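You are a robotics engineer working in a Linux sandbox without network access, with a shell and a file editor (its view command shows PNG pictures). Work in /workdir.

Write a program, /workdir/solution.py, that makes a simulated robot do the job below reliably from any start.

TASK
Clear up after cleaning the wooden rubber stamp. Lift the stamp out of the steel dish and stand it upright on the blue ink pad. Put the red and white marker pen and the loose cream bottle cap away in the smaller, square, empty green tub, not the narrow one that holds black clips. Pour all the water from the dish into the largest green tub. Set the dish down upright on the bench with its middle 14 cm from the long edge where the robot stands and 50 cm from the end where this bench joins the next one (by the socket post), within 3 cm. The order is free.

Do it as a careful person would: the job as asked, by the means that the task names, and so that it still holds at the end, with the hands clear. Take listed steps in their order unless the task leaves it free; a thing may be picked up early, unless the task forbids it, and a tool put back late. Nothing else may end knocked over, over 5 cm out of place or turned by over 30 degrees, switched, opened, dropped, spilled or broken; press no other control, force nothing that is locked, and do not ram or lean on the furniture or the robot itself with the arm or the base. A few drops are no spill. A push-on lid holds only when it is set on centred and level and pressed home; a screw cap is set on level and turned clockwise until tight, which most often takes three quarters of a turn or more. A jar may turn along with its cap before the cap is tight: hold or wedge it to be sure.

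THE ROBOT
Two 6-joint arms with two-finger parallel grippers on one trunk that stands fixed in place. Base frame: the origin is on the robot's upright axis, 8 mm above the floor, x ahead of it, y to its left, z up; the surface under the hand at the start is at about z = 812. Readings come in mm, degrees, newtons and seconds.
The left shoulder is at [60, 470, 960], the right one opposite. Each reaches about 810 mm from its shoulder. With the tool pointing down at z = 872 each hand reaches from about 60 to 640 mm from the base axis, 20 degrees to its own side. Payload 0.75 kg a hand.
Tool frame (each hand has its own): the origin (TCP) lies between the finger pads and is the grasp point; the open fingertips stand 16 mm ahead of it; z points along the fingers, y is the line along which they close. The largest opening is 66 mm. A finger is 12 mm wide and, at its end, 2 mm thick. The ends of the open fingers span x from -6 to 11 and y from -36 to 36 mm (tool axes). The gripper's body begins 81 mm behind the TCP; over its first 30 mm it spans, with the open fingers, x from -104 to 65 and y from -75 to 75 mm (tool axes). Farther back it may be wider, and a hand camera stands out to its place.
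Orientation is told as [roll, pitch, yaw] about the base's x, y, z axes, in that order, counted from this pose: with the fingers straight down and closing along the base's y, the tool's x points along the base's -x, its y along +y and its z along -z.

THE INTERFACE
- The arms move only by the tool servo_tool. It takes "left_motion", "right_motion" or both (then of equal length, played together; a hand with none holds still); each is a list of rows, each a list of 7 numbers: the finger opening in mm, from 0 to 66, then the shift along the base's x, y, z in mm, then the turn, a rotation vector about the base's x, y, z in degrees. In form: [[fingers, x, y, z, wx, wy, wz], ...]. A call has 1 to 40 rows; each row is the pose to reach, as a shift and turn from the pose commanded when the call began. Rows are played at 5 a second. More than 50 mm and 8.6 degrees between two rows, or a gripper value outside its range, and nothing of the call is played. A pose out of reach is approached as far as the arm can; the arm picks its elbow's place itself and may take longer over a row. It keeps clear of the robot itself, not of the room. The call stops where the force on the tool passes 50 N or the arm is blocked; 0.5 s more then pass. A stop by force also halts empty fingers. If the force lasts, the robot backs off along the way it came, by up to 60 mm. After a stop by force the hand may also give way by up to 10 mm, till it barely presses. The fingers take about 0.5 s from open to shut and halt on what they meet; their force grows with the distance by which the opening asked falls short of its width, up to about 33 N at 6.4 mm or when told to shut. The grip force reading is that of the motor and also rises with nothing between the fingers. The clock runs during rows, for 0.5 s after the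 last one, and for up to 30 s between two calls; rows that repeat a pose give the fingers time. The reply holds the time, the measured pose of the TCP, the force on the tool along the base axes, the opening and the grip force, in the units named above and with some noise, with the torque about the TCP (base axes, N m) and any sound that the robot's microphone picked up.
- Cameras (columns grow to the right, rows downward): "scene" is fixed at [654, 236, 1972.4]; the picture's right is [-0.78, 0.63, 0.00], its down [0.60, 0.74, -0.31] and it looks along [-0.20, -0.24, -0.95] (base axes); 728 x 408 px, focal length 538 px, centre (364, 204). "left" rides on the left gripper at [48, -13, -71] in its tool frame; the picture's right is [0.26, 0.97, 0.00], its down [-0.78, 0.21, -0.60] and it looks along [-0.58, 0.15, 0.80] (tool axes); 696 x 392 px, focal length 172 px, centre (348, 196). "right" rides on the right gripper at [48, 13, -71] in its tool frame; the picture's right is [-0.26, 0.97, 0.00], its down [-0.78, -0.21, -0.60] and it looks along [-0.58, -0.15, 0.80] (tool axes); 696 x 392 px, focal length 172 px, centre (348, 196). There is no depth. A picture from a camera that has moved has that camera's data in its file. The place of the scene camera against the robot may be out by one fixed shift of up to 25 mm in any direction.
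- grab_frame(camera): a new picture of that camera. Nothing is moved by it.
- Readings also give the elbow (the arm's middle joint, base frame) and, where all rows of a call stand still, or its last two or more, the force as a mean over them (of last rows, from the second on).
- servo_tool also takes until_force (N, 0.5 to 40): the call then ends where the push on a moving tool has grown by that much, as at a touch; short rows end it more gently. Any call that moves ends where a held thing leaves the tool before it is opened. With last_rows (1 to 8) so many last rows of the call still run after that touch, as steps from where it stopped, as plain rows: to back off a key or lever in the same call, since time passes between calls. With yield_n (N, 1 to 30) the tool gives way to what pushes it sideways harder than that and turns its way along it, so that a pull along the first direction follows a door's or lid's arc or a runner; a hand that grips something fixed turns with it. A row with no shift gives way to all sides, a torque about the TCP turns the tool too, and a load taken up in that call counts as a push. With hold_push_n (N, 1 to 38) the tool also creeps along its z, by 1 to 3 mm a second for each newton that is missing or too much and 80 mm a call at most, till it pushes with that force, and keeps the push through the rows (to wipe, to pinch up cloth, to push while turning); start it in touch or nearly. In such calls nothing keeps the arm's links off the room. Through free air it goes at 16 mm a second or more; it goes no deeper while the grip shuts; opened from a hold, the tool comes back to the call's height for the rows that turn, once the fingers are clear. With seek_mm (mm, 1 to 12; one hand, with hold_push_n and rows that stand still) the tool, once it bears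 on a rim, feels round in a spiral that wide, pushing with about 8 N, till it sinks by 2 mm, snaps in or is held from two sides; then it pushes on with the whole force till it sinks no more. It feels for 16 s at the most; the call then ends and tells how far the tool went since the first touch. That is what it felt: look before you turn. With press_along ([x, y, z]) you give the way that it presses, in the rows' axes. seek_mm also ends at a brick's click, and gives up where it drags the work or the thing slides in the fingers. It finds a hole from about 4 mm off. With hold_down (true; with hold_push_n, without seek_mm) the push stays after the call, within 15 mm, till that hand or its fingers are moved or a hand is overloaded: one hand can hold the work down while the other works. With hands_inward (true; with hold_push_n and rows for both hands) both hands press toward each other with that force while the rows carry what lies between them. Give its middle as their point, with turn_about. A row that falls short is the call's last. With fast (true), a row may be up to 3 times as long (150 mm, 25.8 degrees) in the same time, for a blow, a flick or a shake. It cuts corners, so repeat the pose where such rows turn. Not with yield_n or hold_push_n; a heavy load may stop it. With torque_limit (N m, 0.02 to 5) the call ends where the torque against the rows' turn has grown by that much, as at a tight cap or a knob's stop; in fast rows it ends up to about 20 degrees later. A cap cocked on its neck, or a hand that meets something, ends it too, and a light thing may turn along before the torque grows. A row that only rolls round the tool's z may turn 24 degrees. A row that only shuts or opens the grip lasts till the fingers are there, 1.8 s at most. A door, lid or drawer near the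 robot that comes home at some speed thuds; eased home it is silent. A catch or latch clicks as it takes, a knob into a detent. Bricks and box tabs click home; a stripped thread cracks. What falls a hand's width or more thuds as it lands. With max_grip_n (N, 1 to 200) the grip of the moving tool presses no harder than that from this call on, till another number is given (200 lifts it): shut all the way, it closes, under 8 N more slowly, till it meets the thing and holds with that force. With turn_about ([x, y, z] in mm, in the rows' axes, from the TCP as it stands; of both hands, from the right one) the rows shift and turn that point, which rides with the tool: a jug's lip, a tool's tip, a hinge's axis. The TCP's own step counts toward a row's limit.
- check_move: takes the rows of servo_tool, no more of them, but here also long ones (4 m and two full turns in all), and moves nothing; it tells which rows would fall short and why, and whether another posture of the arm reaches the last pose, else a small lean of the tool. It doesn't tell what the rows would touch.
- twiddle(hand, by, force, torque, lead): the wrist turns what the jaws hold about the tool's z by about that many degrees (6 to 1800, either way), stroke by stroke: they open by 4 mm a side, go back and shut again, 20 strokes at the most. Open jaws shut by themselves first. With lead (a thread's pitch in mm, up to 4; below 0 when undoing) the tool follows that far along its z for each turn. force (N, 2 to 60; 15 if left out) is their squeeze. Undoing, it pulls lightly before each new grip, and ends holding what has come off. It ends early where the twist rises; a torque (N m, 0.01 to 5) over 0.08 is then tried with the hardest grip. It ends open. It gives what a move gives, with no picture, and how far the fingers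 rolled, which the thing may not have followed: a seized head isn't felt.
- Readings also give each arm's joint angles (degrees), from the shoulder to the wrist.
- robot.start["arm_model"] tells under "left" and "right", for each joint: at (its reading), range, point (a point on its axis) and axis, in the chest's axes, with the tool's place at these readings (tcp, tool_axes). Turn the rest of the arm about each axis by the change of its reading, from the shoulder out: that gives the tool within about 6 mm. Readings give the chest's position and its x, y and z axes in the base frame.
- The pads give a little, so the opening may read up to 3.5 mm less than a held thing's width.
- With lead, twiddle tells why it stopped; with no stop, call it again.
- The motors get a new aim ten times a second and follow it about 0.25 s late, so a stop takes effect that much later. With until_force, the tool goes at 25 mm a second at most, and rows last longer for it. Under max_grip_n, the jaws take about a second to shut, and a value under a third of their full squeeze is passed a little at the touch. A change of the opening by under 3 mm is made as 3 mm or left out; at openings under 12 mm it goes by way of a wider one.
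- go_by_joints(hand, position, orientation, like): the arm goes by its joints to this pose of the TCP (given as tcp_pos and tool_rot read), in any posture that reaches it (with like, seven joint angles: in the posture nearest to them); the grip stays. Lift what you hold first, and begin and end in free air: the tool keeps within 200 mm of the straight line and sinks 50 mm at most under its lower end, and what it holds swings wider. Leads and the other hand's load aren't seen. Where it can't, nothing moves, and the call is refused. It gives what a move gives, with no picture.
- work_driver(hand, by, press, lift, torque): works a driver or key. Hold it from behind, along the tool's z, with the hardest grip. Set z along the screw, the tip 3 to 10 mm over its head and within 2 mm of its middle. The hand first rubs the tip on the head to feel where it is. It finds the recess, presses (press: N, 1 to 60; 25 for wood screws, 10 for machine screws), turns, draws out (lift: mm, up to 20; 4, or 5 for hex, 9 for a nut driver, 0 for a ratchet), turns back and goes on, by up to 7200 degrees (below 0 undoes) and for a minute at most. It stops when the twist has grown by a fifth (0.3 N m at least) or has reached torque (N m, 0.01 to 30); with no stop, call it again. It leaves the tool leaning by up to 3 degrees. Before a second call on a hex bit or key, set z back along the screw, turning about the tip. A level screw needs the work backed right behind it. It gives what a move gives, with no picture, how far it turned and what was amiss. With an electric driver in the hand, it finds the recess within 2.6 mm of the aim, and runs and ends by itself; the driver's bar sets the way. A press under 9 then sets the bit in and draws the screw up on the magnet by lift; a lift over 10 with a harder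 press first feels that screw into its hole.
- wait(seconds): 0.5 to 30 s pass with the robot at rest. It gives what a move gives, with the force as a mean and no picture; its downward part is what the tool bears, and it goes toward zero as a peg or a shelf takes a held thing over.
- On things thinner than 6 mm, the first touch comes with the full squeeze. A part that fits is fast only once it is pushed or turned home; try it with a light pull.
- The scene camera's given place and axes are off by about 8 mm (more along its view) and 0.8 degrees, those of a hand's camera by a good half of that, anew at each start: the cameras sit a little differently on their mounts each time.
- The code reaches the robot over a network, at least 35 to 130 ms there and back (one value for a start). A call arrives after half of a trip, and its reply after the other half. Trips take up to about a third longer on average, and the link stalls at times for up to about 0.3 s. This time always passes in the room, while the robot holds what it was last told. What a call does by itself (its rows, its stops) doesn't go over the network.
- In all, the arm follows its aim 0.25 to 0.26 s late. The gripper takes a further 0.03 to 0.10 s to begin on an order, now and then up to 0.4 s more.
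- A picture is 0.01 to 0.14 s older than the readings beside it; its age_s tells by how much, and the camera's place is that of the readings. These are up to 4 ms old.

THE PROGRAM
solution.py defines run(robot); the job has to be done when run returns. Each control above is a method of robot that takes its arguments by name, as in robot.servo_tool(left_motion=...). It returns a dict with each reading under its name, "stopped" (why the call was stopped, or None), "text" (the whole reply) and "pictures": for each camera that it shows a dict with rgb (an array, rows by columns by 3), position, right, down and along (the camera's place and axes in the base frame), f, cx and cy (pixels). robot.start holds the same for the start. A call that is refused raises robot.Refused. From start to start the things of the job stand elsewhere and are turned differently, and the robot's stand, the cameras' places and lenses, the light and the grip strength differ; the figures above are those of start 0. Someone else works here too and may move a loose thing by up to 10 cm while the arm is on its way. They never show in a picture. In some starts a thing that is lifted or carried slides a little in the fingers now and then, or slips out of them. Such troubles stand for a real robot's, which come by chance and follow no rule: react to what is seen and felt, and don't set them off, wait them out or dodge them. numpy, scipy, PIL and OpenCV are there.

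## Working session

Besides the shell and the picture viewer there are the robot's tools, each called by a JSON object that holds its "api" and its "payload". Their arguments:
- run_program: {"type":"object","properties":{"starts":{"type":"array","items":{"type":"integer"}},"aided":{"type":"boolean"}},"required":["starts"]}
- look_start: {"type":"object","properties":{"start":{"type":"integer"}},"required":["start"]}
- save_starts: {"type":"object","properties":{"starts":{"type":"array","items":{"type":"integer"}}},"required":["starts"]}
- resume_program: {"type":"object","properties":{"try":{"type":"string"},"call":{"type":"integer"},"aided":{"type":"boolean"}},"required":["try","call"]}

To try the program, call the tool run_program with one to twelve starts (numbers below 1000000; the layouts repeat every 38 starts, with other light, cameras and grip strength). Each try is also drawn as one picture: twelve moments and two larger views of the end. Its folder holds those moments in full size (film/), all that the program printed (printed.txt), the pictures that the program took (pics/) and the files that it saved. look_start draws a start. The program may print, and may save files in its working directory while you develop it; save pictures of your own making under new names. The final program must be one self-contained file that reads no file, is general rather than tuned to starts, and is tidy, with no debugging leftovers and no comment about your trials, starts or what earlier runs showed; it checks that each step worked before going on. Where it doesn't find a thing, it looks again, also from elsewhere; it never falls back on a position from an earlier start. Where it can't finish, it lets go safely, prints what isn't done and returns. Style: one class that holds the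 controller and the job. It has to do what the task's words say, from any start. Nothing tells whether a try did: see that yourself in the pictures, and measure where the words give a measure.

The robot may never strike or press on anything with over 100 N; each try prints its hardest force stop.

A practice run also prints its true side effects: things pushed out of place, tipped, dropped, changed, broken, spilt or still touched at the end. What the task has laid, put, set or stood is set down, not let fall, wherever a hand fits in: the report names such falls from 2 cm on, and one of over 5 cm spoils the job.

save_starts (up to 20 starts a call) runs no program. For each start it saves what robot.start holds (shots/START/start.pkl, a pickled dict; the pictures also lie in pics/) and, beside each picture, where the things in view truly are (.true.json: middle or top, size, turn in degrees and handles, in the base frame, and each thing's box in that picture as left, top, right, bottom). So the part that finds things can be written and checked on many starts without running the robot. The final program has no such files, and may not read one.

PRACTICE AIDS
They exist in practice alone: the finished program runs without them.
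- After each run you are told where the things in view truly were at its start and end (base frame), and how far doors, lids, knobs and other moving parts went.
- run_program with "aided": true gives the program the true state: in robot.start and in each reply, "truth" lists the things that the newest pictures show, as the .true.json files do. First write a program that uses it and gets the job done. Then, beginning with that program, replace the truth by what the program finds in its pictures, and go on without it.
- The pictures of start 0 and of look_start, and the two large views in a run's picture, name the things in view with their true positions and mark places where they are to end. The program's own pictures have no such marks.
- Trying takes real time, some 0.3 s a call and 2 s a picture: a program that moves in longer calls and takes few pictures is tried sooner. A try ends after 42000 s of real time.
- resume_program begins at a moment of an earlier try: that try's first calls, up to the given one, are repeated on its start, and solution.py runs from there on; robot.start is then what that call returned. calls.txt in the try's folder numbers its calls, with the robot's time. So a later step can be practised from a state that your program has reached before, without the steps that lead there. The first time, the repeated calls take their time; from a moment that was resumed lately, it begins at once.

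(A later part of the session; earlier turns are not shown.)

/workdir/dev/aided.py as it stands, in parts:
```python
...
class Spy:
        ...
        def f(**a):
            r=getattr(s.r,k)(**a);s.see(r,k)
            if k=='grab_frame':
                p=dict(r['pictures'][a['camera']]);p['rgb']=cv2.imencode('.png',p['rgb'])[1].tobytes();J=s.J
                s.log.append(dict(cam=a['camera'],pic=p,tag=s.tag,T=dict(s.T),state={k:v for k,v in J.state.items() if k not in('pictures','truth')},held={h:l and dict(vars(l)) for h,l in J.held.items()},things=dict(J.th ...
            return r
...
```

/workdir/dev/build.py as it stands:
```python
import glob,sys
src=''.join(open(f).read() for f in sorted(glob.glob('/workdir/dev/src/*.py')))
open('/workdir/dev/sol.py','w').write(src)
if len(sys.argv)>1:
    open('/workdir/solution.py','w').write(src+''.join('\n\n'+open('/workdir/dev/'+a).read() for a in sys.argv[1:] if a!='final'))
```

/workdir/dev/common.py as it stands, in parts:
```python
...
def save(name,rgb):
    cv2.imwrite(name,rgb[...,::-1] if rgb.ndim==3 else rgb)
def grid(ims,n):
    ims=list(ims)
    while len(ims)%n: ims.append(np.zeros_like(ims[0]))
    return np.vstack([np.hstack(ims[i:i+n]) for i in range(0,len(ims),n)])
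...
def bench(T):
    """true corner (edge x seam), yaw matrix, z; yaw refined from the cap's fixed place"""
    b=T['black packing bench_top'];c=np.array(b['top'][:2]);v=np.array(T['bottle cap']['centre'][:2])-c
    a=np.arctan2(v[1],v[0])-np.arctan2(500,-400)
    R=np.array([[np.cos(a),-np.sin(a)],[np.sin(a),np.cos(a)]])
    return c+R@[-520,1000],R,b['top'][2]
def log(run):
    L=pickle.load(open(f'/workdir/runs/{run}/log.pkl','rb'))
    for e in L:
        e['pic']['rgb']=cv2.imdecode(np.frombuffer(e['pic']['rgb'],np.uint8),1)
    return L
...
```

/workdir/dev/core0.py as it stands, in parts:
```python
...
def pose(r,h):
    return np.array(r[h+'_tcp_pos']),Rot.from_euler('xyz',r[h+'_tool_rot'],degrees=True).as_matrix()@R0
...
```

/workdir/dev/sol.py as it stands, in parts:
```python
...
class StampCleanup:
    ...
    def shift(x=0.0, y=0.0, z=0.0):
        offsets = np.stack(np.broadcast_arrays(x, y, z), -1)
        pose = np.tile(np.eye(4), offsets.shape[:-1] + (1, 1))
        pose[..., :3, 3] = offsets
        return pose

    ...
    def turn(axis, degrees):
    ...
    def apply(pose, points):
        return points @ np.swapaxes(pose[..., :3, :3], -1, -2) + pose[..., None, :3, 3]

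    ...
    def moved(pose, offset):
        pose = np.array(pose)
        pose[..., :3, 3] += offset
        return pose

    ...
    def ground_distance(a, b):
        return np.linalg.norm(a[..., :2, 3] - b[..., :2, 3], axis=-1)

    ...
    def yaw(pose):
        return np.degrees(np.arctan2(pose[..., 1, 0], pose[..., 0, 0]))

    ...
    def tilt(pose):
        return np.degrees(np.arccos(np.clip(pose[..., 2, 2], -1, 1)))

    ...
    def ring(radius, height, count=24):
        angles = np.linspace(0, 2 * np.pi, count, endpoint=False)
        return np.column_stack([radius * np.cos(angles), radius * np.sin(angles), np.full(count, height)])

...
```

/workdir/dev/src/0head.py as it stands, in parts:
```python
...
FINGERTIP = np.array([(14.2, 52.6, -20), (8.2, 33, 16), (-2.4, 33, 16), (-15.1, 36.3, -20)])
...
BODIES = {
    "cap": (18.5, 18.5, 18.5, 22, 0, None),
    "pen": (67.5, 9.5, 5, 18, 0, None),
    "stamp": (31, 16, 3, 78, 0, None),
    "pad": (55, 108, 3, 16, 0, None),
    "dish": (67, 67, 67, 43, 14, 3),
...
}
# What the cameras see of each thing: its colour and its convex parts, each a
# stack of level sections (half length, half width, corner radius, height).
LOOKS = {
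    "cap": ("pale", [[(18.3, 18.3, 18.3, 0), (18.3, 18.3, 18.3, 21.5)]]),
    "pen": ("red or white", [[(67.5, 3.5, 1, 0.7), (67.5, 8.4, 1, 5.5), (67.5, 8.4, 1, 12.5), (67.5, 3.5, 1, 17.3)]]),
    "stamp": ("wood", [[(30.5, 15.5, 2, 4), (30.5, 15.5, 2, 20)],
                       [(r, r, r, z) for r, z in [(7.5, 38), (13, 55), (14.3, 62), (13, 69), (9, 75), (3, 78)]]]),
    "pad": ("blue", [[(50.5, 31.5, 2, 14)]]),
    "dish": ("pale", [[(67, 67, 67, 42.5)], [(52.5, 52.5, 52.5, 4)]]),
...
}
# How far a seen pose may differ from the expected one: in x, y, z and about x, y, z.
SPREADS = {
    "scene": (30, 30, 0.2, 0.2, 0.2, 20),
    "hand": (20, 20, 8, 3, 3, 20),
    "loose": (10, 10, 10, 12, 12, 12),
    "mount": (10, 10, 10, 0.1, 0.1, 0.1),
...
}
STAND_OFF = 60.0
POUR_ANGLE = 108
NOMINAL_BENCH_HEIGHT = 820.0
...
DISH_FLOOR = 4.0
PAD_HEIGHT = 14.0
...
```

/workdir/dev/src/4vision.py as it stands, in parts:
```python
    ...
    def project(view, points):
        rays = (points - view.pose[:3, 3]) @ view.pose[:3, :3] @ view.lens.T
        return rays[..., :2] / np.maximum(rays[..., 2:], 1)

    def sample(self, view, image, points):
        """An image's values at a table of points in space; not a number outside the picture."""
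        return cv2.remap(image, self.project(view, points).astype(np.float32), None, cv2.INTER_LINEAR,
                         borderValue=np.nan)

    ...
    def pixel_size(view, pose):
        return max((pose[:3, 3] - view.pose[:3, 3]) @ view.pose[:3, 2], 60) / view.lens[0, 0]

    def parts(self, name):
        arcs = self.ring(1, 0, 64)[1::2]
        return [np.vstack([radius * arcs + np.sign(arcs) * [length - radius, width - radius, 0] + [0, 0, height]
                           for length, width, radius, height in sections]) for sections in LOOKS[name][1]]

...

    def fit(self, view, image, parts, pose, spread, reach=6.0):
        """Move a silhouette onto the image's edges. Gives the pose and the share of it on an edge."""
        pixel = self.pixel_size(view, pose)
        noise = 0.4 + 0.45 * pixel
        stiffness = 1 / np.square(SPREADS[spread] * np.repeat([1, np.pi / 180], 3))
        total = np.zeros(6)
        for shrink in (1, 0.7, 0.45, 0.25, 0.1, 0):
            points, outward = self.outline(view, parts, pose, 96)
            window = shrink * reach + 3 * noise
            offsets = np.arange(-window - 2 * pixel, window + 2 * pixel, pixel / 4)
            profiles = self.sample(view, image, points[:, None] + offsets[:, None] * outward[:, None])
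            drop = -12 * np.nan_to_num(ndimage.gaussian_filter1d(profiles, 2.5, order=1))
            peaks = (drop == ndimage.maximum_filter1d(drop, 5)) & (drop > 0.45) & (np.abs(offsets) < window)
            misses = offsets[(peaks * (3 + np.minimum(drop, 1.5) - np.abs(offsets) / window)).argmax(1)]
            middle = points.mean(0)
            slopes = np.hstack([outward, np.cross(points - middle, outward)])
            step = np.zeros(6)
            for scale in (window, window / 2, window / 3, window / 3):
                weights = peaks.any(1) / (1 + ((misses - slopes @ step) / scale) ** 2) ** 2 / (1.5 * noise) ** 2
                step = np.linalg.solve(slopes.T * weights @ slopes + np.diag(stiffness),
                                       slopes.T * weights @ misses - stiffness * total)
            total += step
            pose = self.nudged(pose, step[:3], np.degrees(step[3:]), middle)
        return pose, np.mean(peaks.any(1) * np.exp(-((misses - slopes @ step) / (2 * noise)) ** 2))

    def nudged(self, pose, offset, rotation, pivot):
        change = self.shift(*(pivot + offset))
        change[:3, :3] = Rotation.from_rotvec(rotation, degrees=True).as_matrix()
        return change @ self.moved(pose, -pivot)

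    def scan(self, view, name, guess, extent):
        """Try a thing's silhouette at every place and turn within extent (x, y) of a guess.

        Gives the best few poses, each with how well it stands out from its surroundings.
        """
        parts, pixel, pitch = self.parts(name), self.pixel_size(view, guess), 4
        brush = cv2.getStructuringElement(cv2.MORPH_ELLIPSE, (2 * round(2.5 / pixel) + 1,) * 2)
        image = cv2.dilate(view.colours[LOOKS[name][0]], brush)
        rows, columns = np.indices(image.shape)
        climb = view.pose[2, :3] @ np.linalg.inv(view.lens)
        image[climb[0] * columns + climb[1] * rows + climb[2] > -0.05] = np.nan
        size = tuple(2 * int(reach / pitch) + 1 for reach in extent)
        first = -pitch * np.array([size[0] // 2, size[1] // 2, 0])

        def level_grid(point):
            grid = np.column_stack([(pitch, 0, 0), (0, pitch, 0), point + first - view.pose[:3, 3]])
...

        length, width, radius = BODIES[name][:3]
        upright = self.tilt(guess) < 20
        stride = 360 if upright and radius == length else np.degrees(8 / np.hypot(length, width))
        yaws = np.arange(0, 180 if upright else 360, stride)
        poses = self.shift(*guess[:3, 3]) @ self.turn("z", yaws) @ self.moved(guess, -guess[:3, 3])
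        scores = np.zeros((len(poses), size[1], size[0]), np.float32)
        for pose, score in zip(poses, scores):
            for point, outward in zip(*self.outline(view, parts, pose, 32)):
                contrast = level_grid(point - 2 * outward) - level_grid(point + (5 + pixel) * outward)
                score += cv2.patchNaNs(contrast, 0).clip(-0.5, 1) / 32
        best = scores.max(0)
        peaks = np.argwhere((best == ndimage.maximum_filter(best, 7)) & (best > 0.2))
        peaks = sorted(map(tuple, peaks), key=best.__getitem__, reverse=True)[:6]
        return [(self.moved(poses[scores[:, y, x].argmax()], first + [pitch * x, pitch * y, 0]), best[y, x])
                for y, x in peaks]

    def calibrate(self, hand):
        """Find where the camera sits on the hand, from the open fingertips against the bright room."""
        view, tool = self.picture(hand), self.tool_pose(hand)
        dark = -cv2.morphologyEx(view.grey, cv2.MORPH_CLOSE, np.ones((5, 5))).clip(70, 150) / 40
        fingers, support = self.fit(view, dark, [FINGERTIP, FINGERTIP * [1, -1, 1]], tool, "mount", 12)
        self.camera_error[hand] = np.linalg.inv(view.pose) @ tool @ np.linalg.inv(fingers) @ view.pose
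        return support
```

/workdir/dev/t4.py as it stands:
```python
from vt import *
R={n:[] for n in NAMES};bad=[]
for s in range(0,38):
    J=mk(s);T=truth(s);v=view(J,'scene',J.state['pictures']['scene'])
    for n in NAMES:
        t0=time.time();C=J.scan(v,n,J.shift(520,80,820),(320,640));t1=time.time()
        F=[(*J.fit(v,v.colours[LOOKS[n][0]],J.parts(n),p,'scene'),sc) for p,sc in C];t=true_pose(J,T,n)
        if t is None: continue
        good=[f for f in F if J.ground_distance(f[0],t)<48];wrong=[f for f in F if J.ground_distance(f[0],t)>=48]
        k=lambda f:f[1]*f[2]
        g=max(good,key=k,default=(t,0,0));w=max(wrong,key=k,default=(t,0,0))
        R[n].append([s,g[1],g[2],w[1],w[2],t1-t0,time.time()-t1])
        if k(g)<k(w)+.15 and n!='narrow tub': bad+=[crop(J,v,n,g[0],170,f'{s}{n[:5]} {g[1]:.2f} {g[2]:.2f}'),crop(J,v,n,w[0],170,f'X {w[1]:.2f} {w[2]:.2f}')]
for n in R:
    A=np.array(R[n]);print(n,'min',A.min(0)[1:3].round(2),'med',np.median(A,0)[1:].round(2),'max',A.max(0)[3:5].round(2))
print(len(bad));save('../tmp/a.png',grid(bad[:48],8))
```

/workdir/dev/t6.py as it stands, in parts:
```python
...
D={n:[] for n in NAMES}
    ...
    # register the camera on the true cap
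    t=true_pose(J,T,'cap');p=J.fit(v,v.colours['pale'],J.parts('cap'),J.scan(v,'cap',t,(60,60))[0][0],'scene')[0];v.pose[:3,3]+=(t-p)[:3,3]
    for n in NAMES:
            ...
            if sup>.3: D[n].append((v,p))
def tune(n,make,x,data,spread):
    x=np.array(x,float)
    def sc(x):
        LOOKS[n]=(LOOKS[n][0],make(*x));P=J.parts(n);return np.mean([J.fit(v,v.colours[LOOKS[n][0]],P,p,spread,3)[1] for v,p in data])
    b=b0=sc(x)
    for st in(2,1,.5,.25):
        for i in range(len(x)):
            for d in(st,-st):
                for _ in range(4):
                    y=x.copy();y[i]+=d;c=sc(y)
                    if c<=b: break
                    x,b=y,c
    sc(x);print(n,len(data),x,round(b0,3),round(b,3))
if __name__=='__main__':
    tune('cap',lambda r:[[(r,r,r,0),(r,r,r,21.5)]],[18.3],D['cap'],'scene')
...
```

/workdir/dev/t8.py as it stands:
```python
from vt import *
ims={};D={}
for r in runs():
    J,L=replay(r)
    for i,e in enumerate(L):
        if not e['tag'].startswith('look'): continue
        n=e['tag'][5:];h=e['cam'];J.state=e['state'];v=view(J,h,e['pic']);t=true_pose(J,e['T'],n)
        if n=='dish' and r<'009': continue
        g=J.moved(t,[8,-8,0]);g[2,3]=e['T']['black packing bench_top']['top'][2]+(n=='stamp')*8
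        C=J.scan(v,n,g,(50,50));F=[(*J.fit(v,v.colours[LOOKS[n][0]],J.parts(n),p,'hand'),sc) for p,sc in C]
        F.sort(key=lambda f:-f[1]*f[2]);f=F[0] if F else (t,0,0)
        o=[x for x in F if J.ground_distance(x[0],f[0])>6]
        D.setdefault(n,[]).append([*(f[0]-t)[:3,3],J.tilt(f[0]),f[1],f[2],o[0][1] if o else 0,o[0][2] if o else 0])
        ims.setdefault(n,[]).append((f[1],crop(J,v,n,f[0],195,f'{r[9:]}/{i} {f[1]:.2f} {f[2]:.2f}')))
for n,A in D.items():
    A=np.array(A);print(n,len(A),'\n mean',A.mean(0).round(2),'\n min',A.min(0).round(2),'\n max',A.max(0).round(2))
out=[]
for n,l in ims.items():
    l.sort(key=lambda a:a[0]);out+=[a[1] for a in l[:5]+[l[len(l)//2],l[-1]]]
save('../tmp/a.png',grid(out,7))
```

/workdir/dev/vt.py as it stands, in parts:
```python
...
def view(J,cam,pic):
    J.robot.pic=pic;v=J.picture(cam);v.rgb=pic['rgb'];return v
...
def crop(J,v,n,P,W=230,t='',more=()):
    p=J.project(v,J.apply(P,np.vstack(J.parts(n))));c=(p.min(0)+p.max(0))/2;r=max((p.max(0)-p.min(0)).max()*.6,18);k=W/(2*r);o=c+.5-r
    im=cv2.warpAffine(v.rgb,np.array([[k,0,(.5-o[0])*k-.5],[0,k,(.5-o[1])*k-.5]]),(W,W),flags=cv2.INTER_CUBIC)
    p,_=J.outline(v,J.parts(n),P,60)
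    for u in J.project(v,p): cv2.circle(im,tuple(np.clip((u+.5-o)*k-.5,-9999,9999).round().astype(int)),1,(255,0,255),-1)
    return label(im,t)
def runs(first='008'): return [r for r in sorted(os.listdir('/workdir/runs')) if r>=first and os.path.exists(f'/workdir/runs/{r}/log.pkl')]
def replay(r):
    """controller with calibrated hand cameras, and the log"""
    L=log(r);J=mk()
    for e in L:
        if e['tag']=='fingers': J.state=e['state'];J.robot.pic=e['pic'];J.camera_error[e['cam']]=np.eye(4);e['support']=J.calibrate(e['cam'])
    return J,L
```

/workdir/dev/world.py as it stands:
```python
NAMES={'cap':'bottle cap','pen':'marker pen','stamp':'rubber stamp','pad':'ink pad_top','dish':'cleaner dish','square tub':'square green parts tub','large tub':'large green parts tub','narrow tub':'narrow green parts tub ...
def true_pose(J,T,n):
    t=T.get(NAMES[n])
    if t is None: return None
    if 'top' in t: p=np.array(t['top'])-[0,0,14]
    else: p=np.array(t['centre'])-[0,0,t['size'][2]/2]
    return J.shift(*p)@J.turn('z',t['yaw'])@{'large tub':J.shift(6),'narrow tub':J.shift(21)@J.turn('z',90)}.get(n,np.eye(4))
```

View /workdir/tmp/a.png

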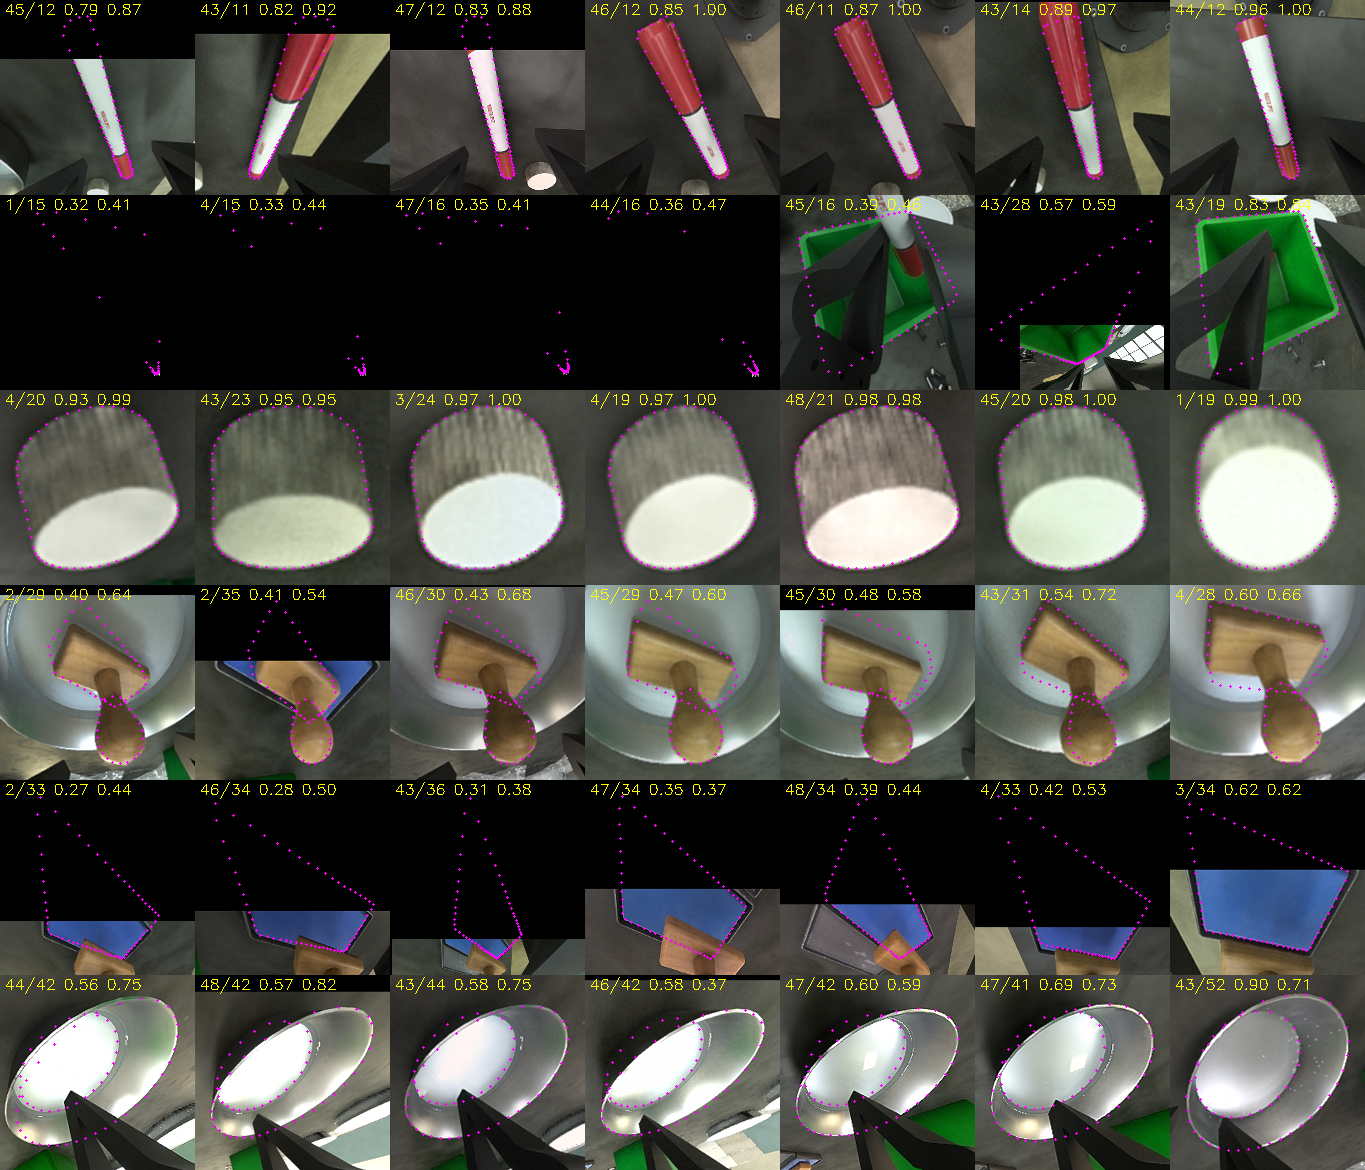

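```bash
cd /workdir/dev && python3 - <<'E'
p='src/4vision.py';s=open(p).read()
a=s.index("    def parts(self");b=s.index("    def fit(self")
s=s[:a]+'''    def shape(self, name):
        arcs = self.ring(1, 0, 64)[1::2]
        colour, stacks = LOOKS[name]
        parts = [np.vstack([radius * arcs + np.sign(arcs) * [length - radius, width - radius, 0] + [0, 0, height]
                            for length, width, radius, height in sections]) for sections in stacks]
        return SimpleNamespace(colour=colour, parts=parts, hollow=BODIES[name][5] is not None)

    def outline(self, view, shape, pose, count):
        """Points spread along a shape's silhouette, and their outward directions.

        The further parts of a hollow shape show only through the first, its mouth.
        """
        hulls = []
        for part in shape.parts:
            corners = self.apply(pose, part)
            order = cv2.convexHull(self.project(view, corners).astype(np.float32), returnPoints=False)
            hulls.append(corners[order[:, 0]])
        starts = np.vstack(hulls)
        sides = np.vstack([np.roll(hull, -1, 0) for hull in hulls]) - starts
        along = np.r_[0, np.cumsum(np.linalg.norm(sides, axis=1))]
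        places = np.interp((np.arange(count) + 0.5) / count * along[-1], along, np.arange(len(along)))
        index = np.minimum(places.astype(int), len(sides) - 1)
        points = starts[index] + (places - index)[:, None] * sides[index]
        rays = points - view.pose[:3, 3]
        outward = np.cross(sides[index], rays)
        outward /= np.linalg.norm(outward, axis=1, keepdims=True) + 1e-9
        mouth = index < len(hulls[0])
        shown = mouth | (not shape.hollow) | (rays @ outward[mouth].T < -2).all(1)
        return points[shown], outward[shown]

'''+s[b:]
s=s.replace("def fit(self, view, image, parts, pose, spread, reach=6.0)","def fit(self, view, shape, pose, spread, reach=6.0)").replace("onto the image's edges","onto the picture's edges")
s=s.replace("self.outline(view, parts, pose, 96)","self.outline(view, shape, pose, 96)")
s=s.replace('''        pixel = self.pixel_size(view, pose)
        noise''','''        image, pixel = view.colours[shape.colour], self.pixel_size(view, pose)
        noise''')
s=s.replace("parts, pixel, pitch = self.parts(name),","shape, pixel, pitch = self.shape(name),").replace("view.colours[LOOKS[name][0]]","view.colours[shape.colour]")
s=s.replace('''            for point, outward in zip(*self.outline(view, parts, pose, 32)):
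''','''            points, directions = self.outline(view, shape, pose, 40)
            for point, outward in zip(points, directions):
''').replace(".clip(-0.5, 1) / 32",".clip(-0.5, 1) / len(points)")
s=s.replace('''        dark = -cv2.morphologyEx(view.grey, cv2.MORPH_CLOSE, np.ones((5, 5))).clip(70, 150) / 40
        fingers, support = self.fit(view, dark, [FINGERTIP, FINGERTIP * [1, -1, 1]], tool, "mount", 12)
''','''        view.colours["dark"] = -cv2.morphologyEx(view.grey, cv2.MORPH_CLOSE, np.ones((5, 5))).clip(70, 150) / 40
        shape = SimpleNamespace(colour="dark", parts=[FINGERTIP, FINGERTIP * [1, -1, 1]], hollow=False)
        fingers, support = self.fit(view, shape, tool, "mount", 12)
''')
open(p,'w').write(s)
import re
for f in('vt.py','t4.py','t6.py','t8.py'):
    s=open(f).read()
    s=s.replace("v.colours[LOOKS[n][0]],","").replace("v.colours['pale'],","").replace("np.vstack(J.parts(n))","np.vstack(J.shape(n).parts)").replace("J.parts(","J.shape(")
    s=s.replace("p=J.project(v,J.apply(P,np.vstack(J.shape(n).parts)));","p=J.project(v,J.apply(P,np.vstack(J.shape(n).parts))).clip(-60,[760,450]);")
    open(f,'w').write(s)
s=open('t6.py').read();open('vt.py','a').write(s[s.index('def tune'):s.index("if __name__")])
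E
python3 build.py; cat > t9.py <<'E'
from vt import *
mkS=lambda l,w,a,b,k,kz,n,top:[[(l-1.5,w-1.5,2,b),(l,w,2,a),(l,w,2,b-2)],[(r,r,r,z) for r, z in [(n, 38), (k*.93, kz-6), (k, kz), (k*.92,kz+.39*(top-kz)), (k*.7, kz+.71*(top-kz)), (k*.38,kz+.92*(top-kz)),(1,top)]]]
x=[30.5,15.5,8,22,14.5,63,7.5,78];LOOKS['stamp']=('wood',mkS(*x));D=[];TT=[]
for r in runs():
    J,L=replay(r);k=0
    for i,e in enumerate(L):
        if e['tag'] not in('look stamp','load stamp') or k>2: continue
        k+=1;n='stamp';h=e['cam'];J.state=e['state'];v=view(J,h,e['pic']);t=true_pose(J,e['T'],n)
        F=[J.fit(v,J.shape(n),p,'hand') for p,sc in J.scan(v,n,t,(30,30))];D.append((v,max(F,key=lambda f:f[1])[0]));TT.append(t)
tune('stamp',lambda w,a,b,k,kz,n:mkS(30.7,w,a,b,k,kz,n,78),x[1:-1],D,'hand');print(LOOKS['stamp'])
F=[J.fit(v,J.shape('stamp'),p,'hand') for v,p in D];A=np.array([[*(f[0]-t)[:3,3],J.tilt(f[0]),f[1]] for f,t in zip(F,TT)]);print(A.mean(0),A.std(0),A.min(0))
save('../tmp/a.png',grid([crop(J,v,'stamp',f[0],270,f'{f[1]:.2f}') for (v,p),f in zip(D[:10],F)],5))
E
python3 t9.py | cut -c1-600
```

```text
Traceback (most recent call last):
  File "/workdir/dev/t9.py", line 10, in <module>
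    tune('stamp',lambda w,a,b,k,kz,n:mkS(30.7,w,a,b,k,kz,n,78),x[1:-1],D,'hand');print(LOOKS['stamp'])
    ~~~~^^^^^^^^^^^^^^^^^^^^^^^^^^^^^^^^^^^^^^^^^^^^^^^^^^^^^^^^^^^^^^^^^^^^^^^^
  File "/workdir/dev/vt.py", line 33, in tune
    b=b0=sc(x)
         ~~^^^
  File "/workdir/dev/vt.py", line 32, in sc
    LOOKS[n]=(LOOKS[n][0],make(*x));P=J.shape(n);return np.mean([J.fit(v,P,p,spread,3)[1] for v,p in data])
                                      ^
NameError: name 'J' is not defined
```

View /workdir/tmp/a.png

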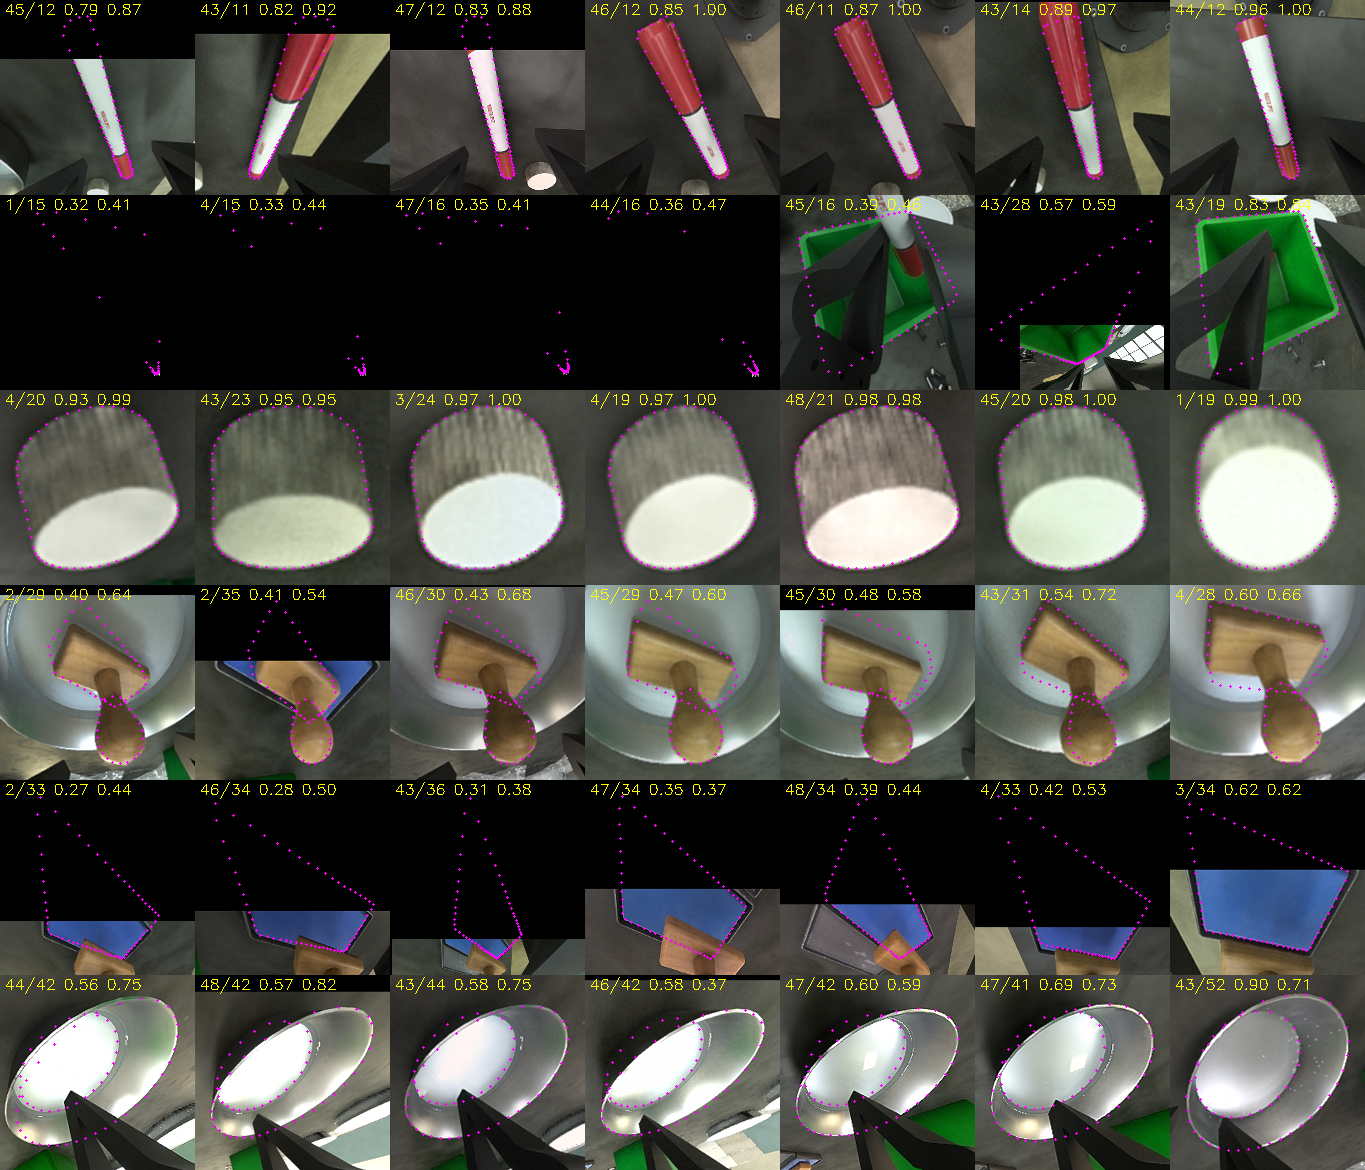

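```bash
cd /workdir/dev && sed -i 's/^    x=np.array(x,float)$/    x=np.array(x,float);J=mk()/' vt.py && python3 t9.py | sed 's/np.float64//g' | cut -c1-300
```

```text
stamp 30 [14.25  9.5  19.5  16.   63.5   7.  ] 0.6 0.799
('wood', [[(29.2, (12.75), 2, (19.5)), (30.7, (14.25), 2, (9.5)), (30.7, (14.25), 2, (17.5))], [((7.0), (7.0), (7.0), 38), ((14.88), (14.88), (14.88), (57.5)), ((16.0), (16.0), (16.0), (63.5)), ((14.72), (14.72), (14.72), (69.155)), ((11.2), (11.2), (11.2), (73.795)), ((6.08), (6.08), (6.08), (76.84
[ 1.59437246  0.82342195 -1.77755968  3.44805885  0.7975096 ] [3.08114897 5.5744297  3.9409191  1.51457092 0.05813098] [-5.4287299  -8.97314246 -9.33541994  0.76721415  0.64751284]
```

View /workdir/tmp/a.png

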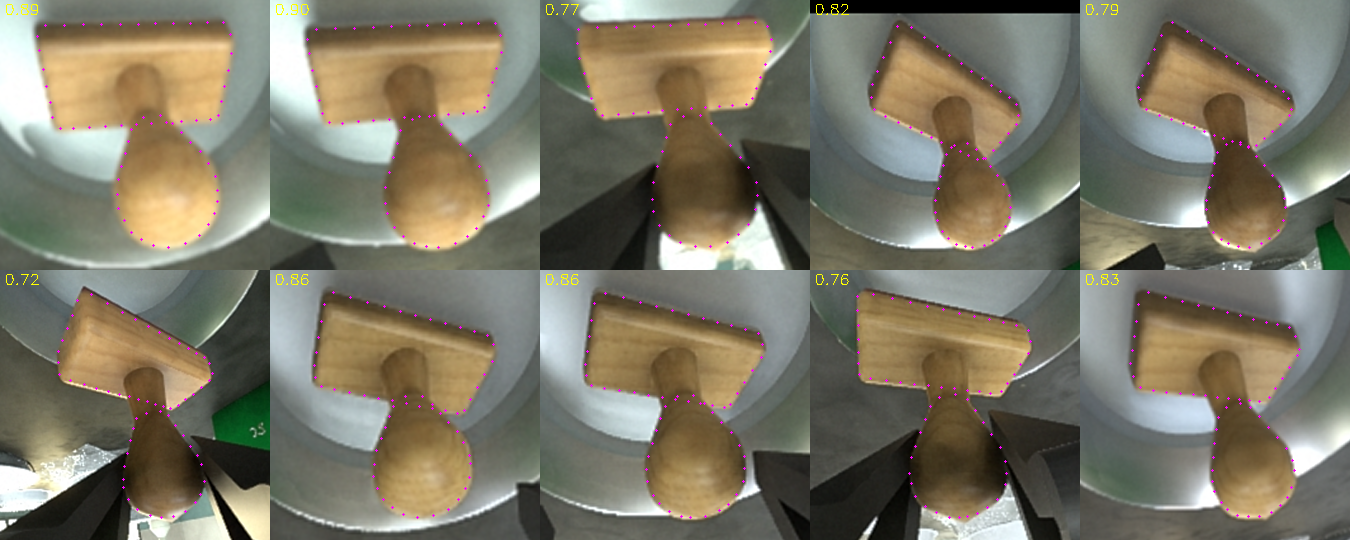

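```bash
cd /workdir/dev && python3 - <<'E'
p='src/0head.py';s=open(p).read()
a=s.index('    "stamp": ("wood"');b=s.index('    "pad": ("blue"')
s=s[:a]+'''    "stamp": ("wood", [[(30.7, 14.3, 2, 9.3), (30.7, 14.3, 2, 17.5), (29.2, 12.8, 2, 19.5)],
                       [(r, r, r, z) for r, z in KNOB_PROFILE]]),
'''+s[b:]
s=s.replace('# What the cameras see of each','KNOB_PROFILE = [(7, 38), (14.8, 57.5), (15.9, 63.5), (14.7, 69), (11.2, 73.8), (6, 76.8), (1, 78)]\n# What the cameras see of each')
open(p,'w').write(s)
E
python3 build.py; python3 t4.py; python3 t8.py | tail -n 12
```

```text
cap min [0.78 0.95] med [0.91 1.   0.6  0.73 0.02 0.02] max [0.71 0.87]
pen min [0.8  0.95] med [0.9  1.   0.6  0.67 0.42 0.02] max [0.88 0.9 ]
stamp min [0.54 0.75] med [0.7  0.93 0.34 0.34 0.22 0.02] max [0.55 0.68]
pad min [0.77 1.  ] med [0.98 1.   0.28 0.33 0.74 0.02] max [0.51 0.49]
dish min [0.47 0.61] med [0.63 0.81 0.45 0.44 0.02 0.02] max [0.59 0.56]
square tub min [0.49 0.9 ] med [0.9  1.   0.53 0.77 0.73 0.02] max [0.67 0.86]
large tub min [0.49 0.7 ] med [0.89 1.   0.46 0.62 0.91 0.02] max [0.61 0.79]
narrow tub min [0. 0.] med [0.79 1.   0.68 0.8  0.68 0.02] max [0.81 0.88]
20
stamp 30 
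 mean [ 3.19  0.38 -2.16  3.51  0.8   0.77  0.22  0.3 ] 
 min [ -6.48 -11.52  -9.29   1.26   0.51   0.61   0.     0.  ] 
 max [10.8  14.83  6.66  5.37  0.89  0.87  0.38  0.43]
pad 10 
 mean [-5.17  1.92 -0.48  1.88  0.42  0.48  0.31  0.35] 
 min [-39.18 -10.22  -4.31   0.17   0.28   0.35   0.26   0.3 ] 
 max [11.84 11.3   3.3   7.05  0.62  0.65  0.36  0.44]
dish 18 
 mean [ 1.23 -0.57  0.95  2.93  0.78  0.77  0.24  0.31] 
 min [ -6.44 -11.91  -7.71   0.81   0.66   0.46   0.14   0.21] 
 max [ 8.86 15.81  8.41  6.23  0.93  0.98  0.6   0.52]
```

```bash
cd /workdir/dev && sed -i 's/if k(g)<k(w)+.15 and n!=.narrow tub./if k(g)<k(w)+.15/' t4.py && python3 t4.py >/dev/null
```

```text
(no output)
```

View /workdir/tmp/a.png

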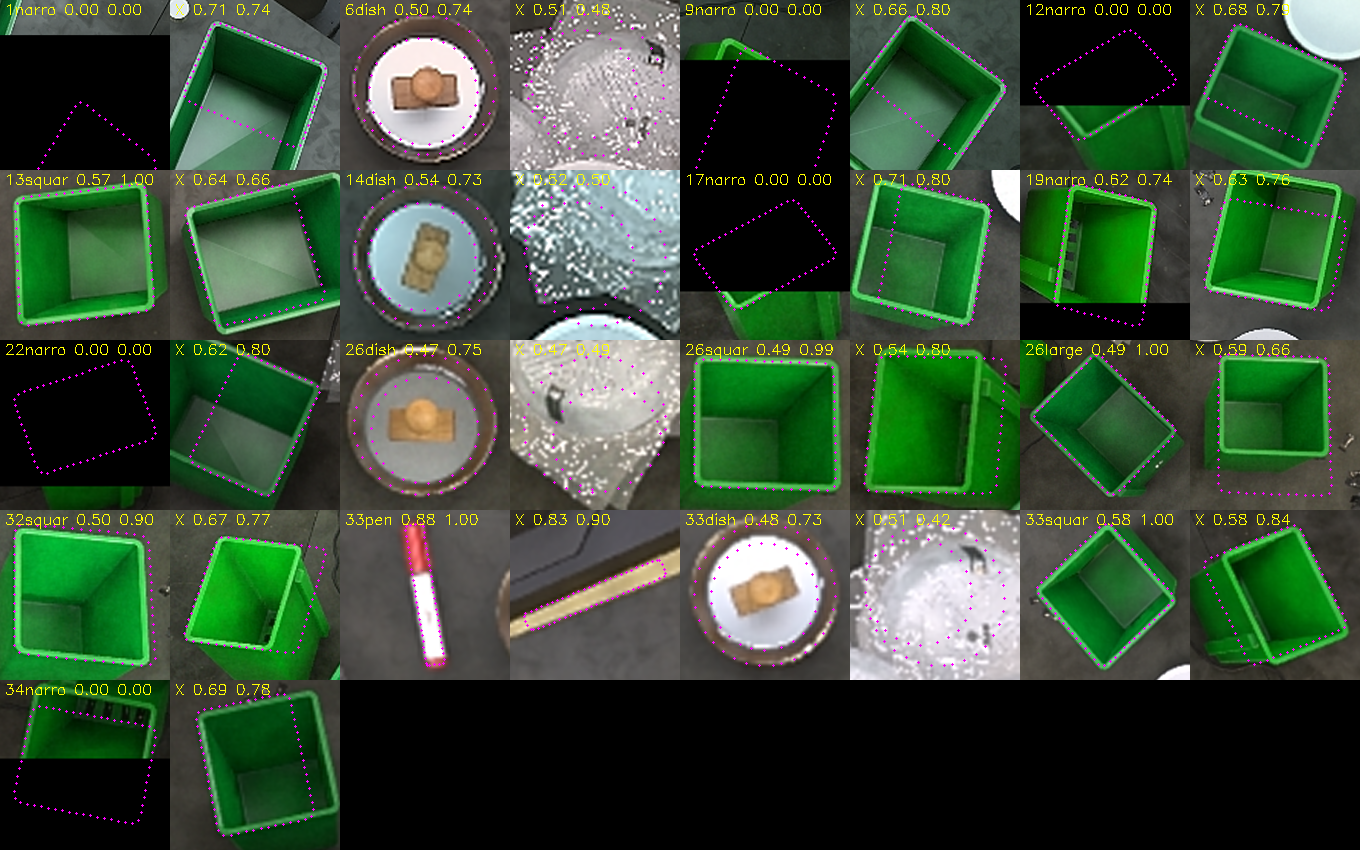

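```bash
cd /workdir/dev && python3 - <<'E'
p='src/0head.py';s=open(p).read()
s=s.replace('''    "scene": (30, 30, 0.2, 0.2, 0.2, 20),
    "hand": (20, 20, 8, 3, 3, 20),
''','''    "level": (30, 30, 0.2, 0.2, 0.2, 20),
    "near": (20, 20, 8, 3, 3, 20),
    "far": (40, 40, 25, 2, 2, 20),
''')
s=s.replace('''STAND_OFF = 60.0
''','''# Where the hands look over the bench from: x, y, z, outward lean and yaw.
LOOKOUTS = {
    "left": [(400, 330, 1190, 20, 0), (290, 480, 1130, 8, -10)],
    "right": [(420, -300, 1190, 22, 0), (340, -230, 1200, 18, 14)],
}
# The middle and the half size (x, y) of the area that the arms can work in.
WORK_MIDDLE, WORK_EXTENT = (520, 60), (320, 660)
STAND_OFF = 60.0
''')
open(p,'w').write(s)
p='src/4vision.py';s=open(p).read()
a=s.index('\n    def calibrate')
s=s[:a]+'''
    def plausible(self, view, name, pose):
        """Whether a match stands clear of the tubs and, for the pen, has a red end."""
        middle = self.apply(pose, self.shape(name).middle)
        for other in self.things:
            room = BODIES[other][1] + 0.6 * BODIES[name][1]
            if other != name and "tub" in other and self.ground_distance(self.shift(*middle[0]), self.things[other]) < room:
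                return False
        ends = self.apply(pose, np.array([[(x, 0, 9) for x in (-62, -45, 45, 62)]]))
        return name != "pen" or (self.sample(view, view.colours["red"], ends) > 1).any()

    def find(self, view, name, guess, extent, spread, least):
        """The pose of the best match near a guess, or None if none has the least quality."""
        best = None
        for start, contrast in self.scan(view, name, guess, np.broadcast_to(extent, 2)):
            pose, support = self.fit(view, self.shape(name), start, spread)
            if (support + contrast) / 2 > least and self.plausible(view, name, pose):
                best, least = pose, (support + contrast) / 2
        self.quality = least
        return best
'''+s[a:]+'''
    def register(self, views):
        """Place the cameras, the bench top and the things so that all views agree.

        The scene camera knows well where it points and a hand's camera where it is;
        the things that they see in common carry each one's knowledge to the other.
        """
        names = list(self.things)
        middles = np.vstack([self.apply(self.things[name], self.shape(name).middle) for name in names])
        sightings = []
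        for view in views:
            found = {index: self.find(view, name, self.things[name], 85, "far", 0.62) for index, name in enumerate(names)}
            seen = [index for index in found if found[index] is not None]
            points = [self.apply(found[index], self.shape(names[index]).middle) for index in seen]
            sightings.append((seen, self.apply(np.linalg.inv(view.pose), np.reshape(points, (-1, 3)))))
        doubt = np.array([np.repeat((18, 0.7) if view.camera == "scene" else (6, 3), 3) for view in views])

        def unpack(values):
            errors = values[:doubt.size].reshape(-1, 6)
            poses = [self.nudged(view.pose, *error.reshape(2, 3), view.pose[:3, 3]) for view, error in zip(views, errors)]
            return poses, np.column_stack([values[doubt.size:-1].reshape(-1, 2), np.full(len(names), values[-1])])

        def misfit(values):
            poses, offsets = unpack(values)
            terms = [values[:doubt.size] / doubt.ravel(), [values[-1] / 10], offsets.ravel() / 200]
            for view, pose, (seen, points) in zip(views, poses, sightings):
                expected = self.apply(np.linalg.inv(pose), (middles + offsets)[seen])
                ranges = [np.linalg.norm(p, axis=1, keepdims=True) for p in (points, expected)]
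                misses = np.hstack([(points / ranges[0] - expected / ranges[1]) * view.lens[0, 0] / 0.5,
                                    np.log(ranges[0] / ranges[1]) / 0.03]).ravel()
                terms.append(misses / (1 + misses ** 2 / 9) ** 0.4)
            return np.concatenate(terms)

        r = least_squares(misfit, np.zeros(doubt.size + 2 * len(names) + 1), x_scale="jac")
        self.dbg = r, sightings
        poses, offsets = unpack(r.x)
        for view, pose in zip(views, poses):
            if view.camera == "scene":
                self.camera_error["scene"] = np.linalg.inv(view.pose) @ pose
            view.pose = pose
        self.bench_height += offsets[0, 2]
        self.things = {name: self.moved(self.things[name], offset) for name, offset in zip(names, offsets)}

    def grounded(self, view, name, pose):
        """A seen pose moved along the line of sight until it rests level on what is under it."""
        middle, eye = self.shape(name).middle, view.pose[:3, 3]
        ray = self.apply(pose, middle)[0] - eye
        floor = self.bench_height
        for base, height in (("dish", DISH_FLOOR), ("pad", PAD_HEIGHT)):
            if base != name and base in self.things and self.ground_distance(pose, self.things[base]) < 45:
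                floor += height
        place = eye + ray * (floor + middle[0, 2] - eye[2]) / ray[2]
        return self.shift(*place[:2], floor) @ self.turn("z", self.yaw(pose))

    def discover(self, views, name):
        """Search the whole work area for a thing, in one view after another."""
        for view in views:
            pose = self.find(view, name, self.shift(*WORK_MIDDLE, self.bench_height), WORK_EXTENT, "far", SURE[name])
            if pose is not None:
                self.things[name] = self.grounded(view, name, pose)
                return True
        return False
'''
s=s.replace('''            "wood":''','''            "red": (red - 2 * green + blue) / 45,
            "wood":''')
s=s.replace("return SimpleNamespace(colour=colour, parts=parts, hollow=BODIES[name][5] is not None)","return SimpleNamespace(colour=colour, parts=parts, hollow=BODIES[name][5] is not None,\n                               middle=np.mean([part.mean(0) for part in parts], 0, keepdims=True))")
open(p,'w').write(s)
p='src/0head.py';s=open(p).read()
s=s.replace('# How far a seen pose','''# The quality of match from which a thing can be told from anything else on the bench.
SURE = {"square tub": 0.82, "large tub": 0.76, "narrow tub": 0.74, "dish": 0.56, "stamp": 0.62, "pad": 0.6,
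        "pen": 0.7, "cap": 0.83}
# How far a seen pose''')
open(p,'w').write(s)
E
python3 build.py; cat >> vt.py <<'E'
def mapped(r,verbose=False):
    J,L=replay(r);E=[L[0]]+[e for e in L if e['tag']=='overview']+[e for e in L if e['tag']=='start'];V=[view(J,e['cam'],e['pic']) for e in E]
    T=dict(E[-3]['T']);T.update(L[0]['T'])
    for n in SURE:
        ok=J.discover(V,n)
        if verbose: print(n[:3],'%.2f'%J.quality if ok else '--',end=' ')
    J.register(V);return J,L,V,T
E
cat > t10.py <<'E'
from vt import *
ims=[]
for r in runs():
    t0=time.time();J,L,V,T=mapped(r,True);o,R,z=bench(T)
    print('\n',r,'dz %.0f'%(J.bench_height-z),*[(J.things[n]-true_pose(J,T,n))[:2,3].round().astype(int) for n in J.things],[len(s[0]) for s in J.dbg[1]],'cost %.0f max %.1f %.0fs'%(J.dbg[0].cost,abs(J.dbg[0].fun).max(),time.time()-t0))
    X,Y=np.meshgrid(np.arange(-20,300,1.5),np.arange(-100,100,1.5),indexing='ij');P=np.dstack([np.dstack([X,Y])@R.T+o,X*0+J.bench_height])
    ims.append(np.vstack([np.clip(np.nan_to_num(J.sample(v,v.rgb.astype(np.float32),P))*2,0,255).astype(np.uint8) for v in V if v.camera!='right']))
save('../tmp/a.png',np.hstack(ims))
E
python3 t10.py
```

```text
squ 0.98 lar 0.84 nar 0.98 dis 0.80 sta 0.88 pad 0.99 pen 0.96 cap 0.88 
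 008_start1 dz -1 [3 1] [-5  1] [ 18 -26] [0 1] [-2  0] [4 3] [2 0] [-1 -2] [7, 3, 6, 3, 3] cost 11 max 1.1 10s
squ 0.99 lar 0.98 nar 0.99 dis 0.88 sta 0.80 pad 0.99 pen 0.97 cap 0.99 
 008_start2 dz -0 [ 6 -4] [ 7 -3] [  7 -16] [ 4 -3] [ 4 -3] [ 2 -3] [ 3 -1] [ 4 -2] [8, 3, 3, 4, 3] cost 14 max 3.3 7s
squ 0.99 lar 0.99 nar 0.99 dis 0.75 sta 0.87 pad 1.00 pen 0.90 cap 0.97 Traceback (most recent call last):
  File "/workdir/dev/t10.py", line 5, in <module>
    print('\n',r,'dz %.0f'%(J.bench_height-z),*[(J.things[n]-true_pose(J,T,n))[:2,3].round().astype(int) for n in J.things],[len(s[0]) for s in J.dbg[1]],'cost %.0f max %.1f %.0fs'%(J.dbg[0].cost,abs(J.dbg[0].fun).max(),time.time()-t0))
                                                 ~~~~~~~~~~~^~~~~~~~~~~~~~~~~
TypeError: unsupported operand type(s) for -: 'float' and 'NoneType'
```

```bash
cd /workdir/dev && sed -i "s/{'large tub':J.shift(6),'narrow tub':J.shift(21)@J.turn('z',90)}/{'narrow tub':J.turn('z',90)}/" world.py && sed -i 's/for n in J.things\],/for n in J.things if NAMES[n] in T],/' t10.py && python3 t10.py
```

```text
squ 0.98 lar 0.84 nar 0.98 dis 0.80 sta 0.88 pad 0.99 pen 0.96 cap 0.88 
 008_start1 dz -1 [3 1] [1 3] [16 -5] [0 1] [-2  0] [4 3] [2 0] [-1 -2] [7, 3, 6, 3, 3] cost 11 max 1.1 10s
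squ 0.99 lar 0.98 nar 0.99 dis 0.88 sta 0.80 pad 0.99 pen 0.97 cap 0.99 
 008_start2 dz -0 [ 6 -4] [7 3] [6 5] [ 4 -3] [ 4 -3] [ 2 -3] [ 3 -1] [ 4 -2] [8, 3, 3, 4, 3] cost 14 max 3.3 7s
squ 0.99 lar 0.99 nar 0.99 dis 0.75 sta 0.87 pad 1.00 pen 0.90 cap 0.97 
 008_start3 dz 1 [ 2 -1] [5 1] [ 3 -2] [ 3 -2] [ 3 -1] [ 1 -2] [ 3 -3] [8, 3, 3, 3, 3] cost 14 max 2.0 7s
squ 0.99 lar 0.81 nar 0.80 dis 0.86 sta 0.87 pad 0.99 pen 0.95 cap 0.99 
 008_start4 dz 2 [ 0 -3] [-1  2] [ 1 -2] [ 0 -2] [ 1 -1] [ 0 -3] [ 0 -2] [7, 4, 4, 3, 4] cost 7 max 1.2 10s
squ 0.99 lar 0.99 nar 0.99 dis 0.74 sta 0.69 pad 0.99 pen 0.90 cap 0.97 
 009_start43 dz -1 [ 2 -1] [3 9] [7 8] [3 2] [2 2] [-1  1] [4 1] [2 3] [8, 5, 4, 1, 5, 6, 2] cost 53 max 4.5 9s
squ 0.99 lar 0.99 nar 0.96 dis 0.89 sta 0.80 pad 0.99 pen 0.95 cap 0.98 
 009_start44 dz -3 [ 6 -3] [ 3 -6] [5 8] [ 5 -2] [ 5 -2] [ 5 -3] [ 5 -2] [ 4 -3] [8, 4, 3, 1, 5, 5, 4] cost 14 max 1.9 8s
squ 0.99 lar 0.97 nar 0.82 dis 0.86 sta 0.90 pad 0.99 pen 0.93 cap 0.98 
 009_start45 dz 3 [ 2 -5] [ 2 -1] [-1 -1] [ 6 -6] [ 5 -6] [ 5 -2] [ 6 -5] [ 6 -5] [7, 4, 3, 1, 6, 3, 5] cost 13 max 1.5 12s
squ 0.99 lar 0.97 nar 0.91 dis 0.88 sta 0.93 pad 1.00 pen 0.91 cap 0.90 
 009_start46 dz -2 [ 4 -2] [0 1] [-6  5] [ 2 -2] [ 1 -1] [ 5 -3] [ 2 -4] [ 1 -3] [8, 4, 4, 4, 6, 5, 5] cost 33 max 3.2 8s
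squ 0.99 lar 1.00 nar 1.00 dis 0.91 sta 0.86 pad 0.99 pen 0.90 cap 0.88 
 009_start47 dz -4 [-2 -1] [ 3 -1] [-1  6] [-1 -1] [-1 -1] [-2 -3] [-3 -1] [-2  0] [8, 3, 3, 1, 5, 3, 2] cost 17 max 2.1 8s
squ 0.99 lar 0.99 nar 0.75 dis 0.82 sta 0.82 pad 0.99 pen 0.94 cap 0.98 
 009_start48 dz 2 [ 4 -2] [-7  1] [ 2 -1] [ 1 -1] [ 2 -2] [ 3 -2] [ 0 -2] [7, 4, 2, 2, 6, 3, 5] cost 17 max 2.2 10sTraceback (most recent call last):
  File "/workdir/dev/t10.py", line 8, in <module>
    save('../tmp/a.png',np.hstack(ims))
                        ~~~~~~~~~^^^^^
    return _nx.concatenate(arrs, 1, dtype=dtype, casting=casting)
           ~~~~~~~~~~~~~~~^^^^^^^^^^^^^^^^^^^^^^^^^^^^^^^^^^^^^^^
ValueError: all the input array dimensions except for the concatenation axis must match exactly, but along dimension 0, the array at index 0 has size 642 and the array at index 4 has size 856
```

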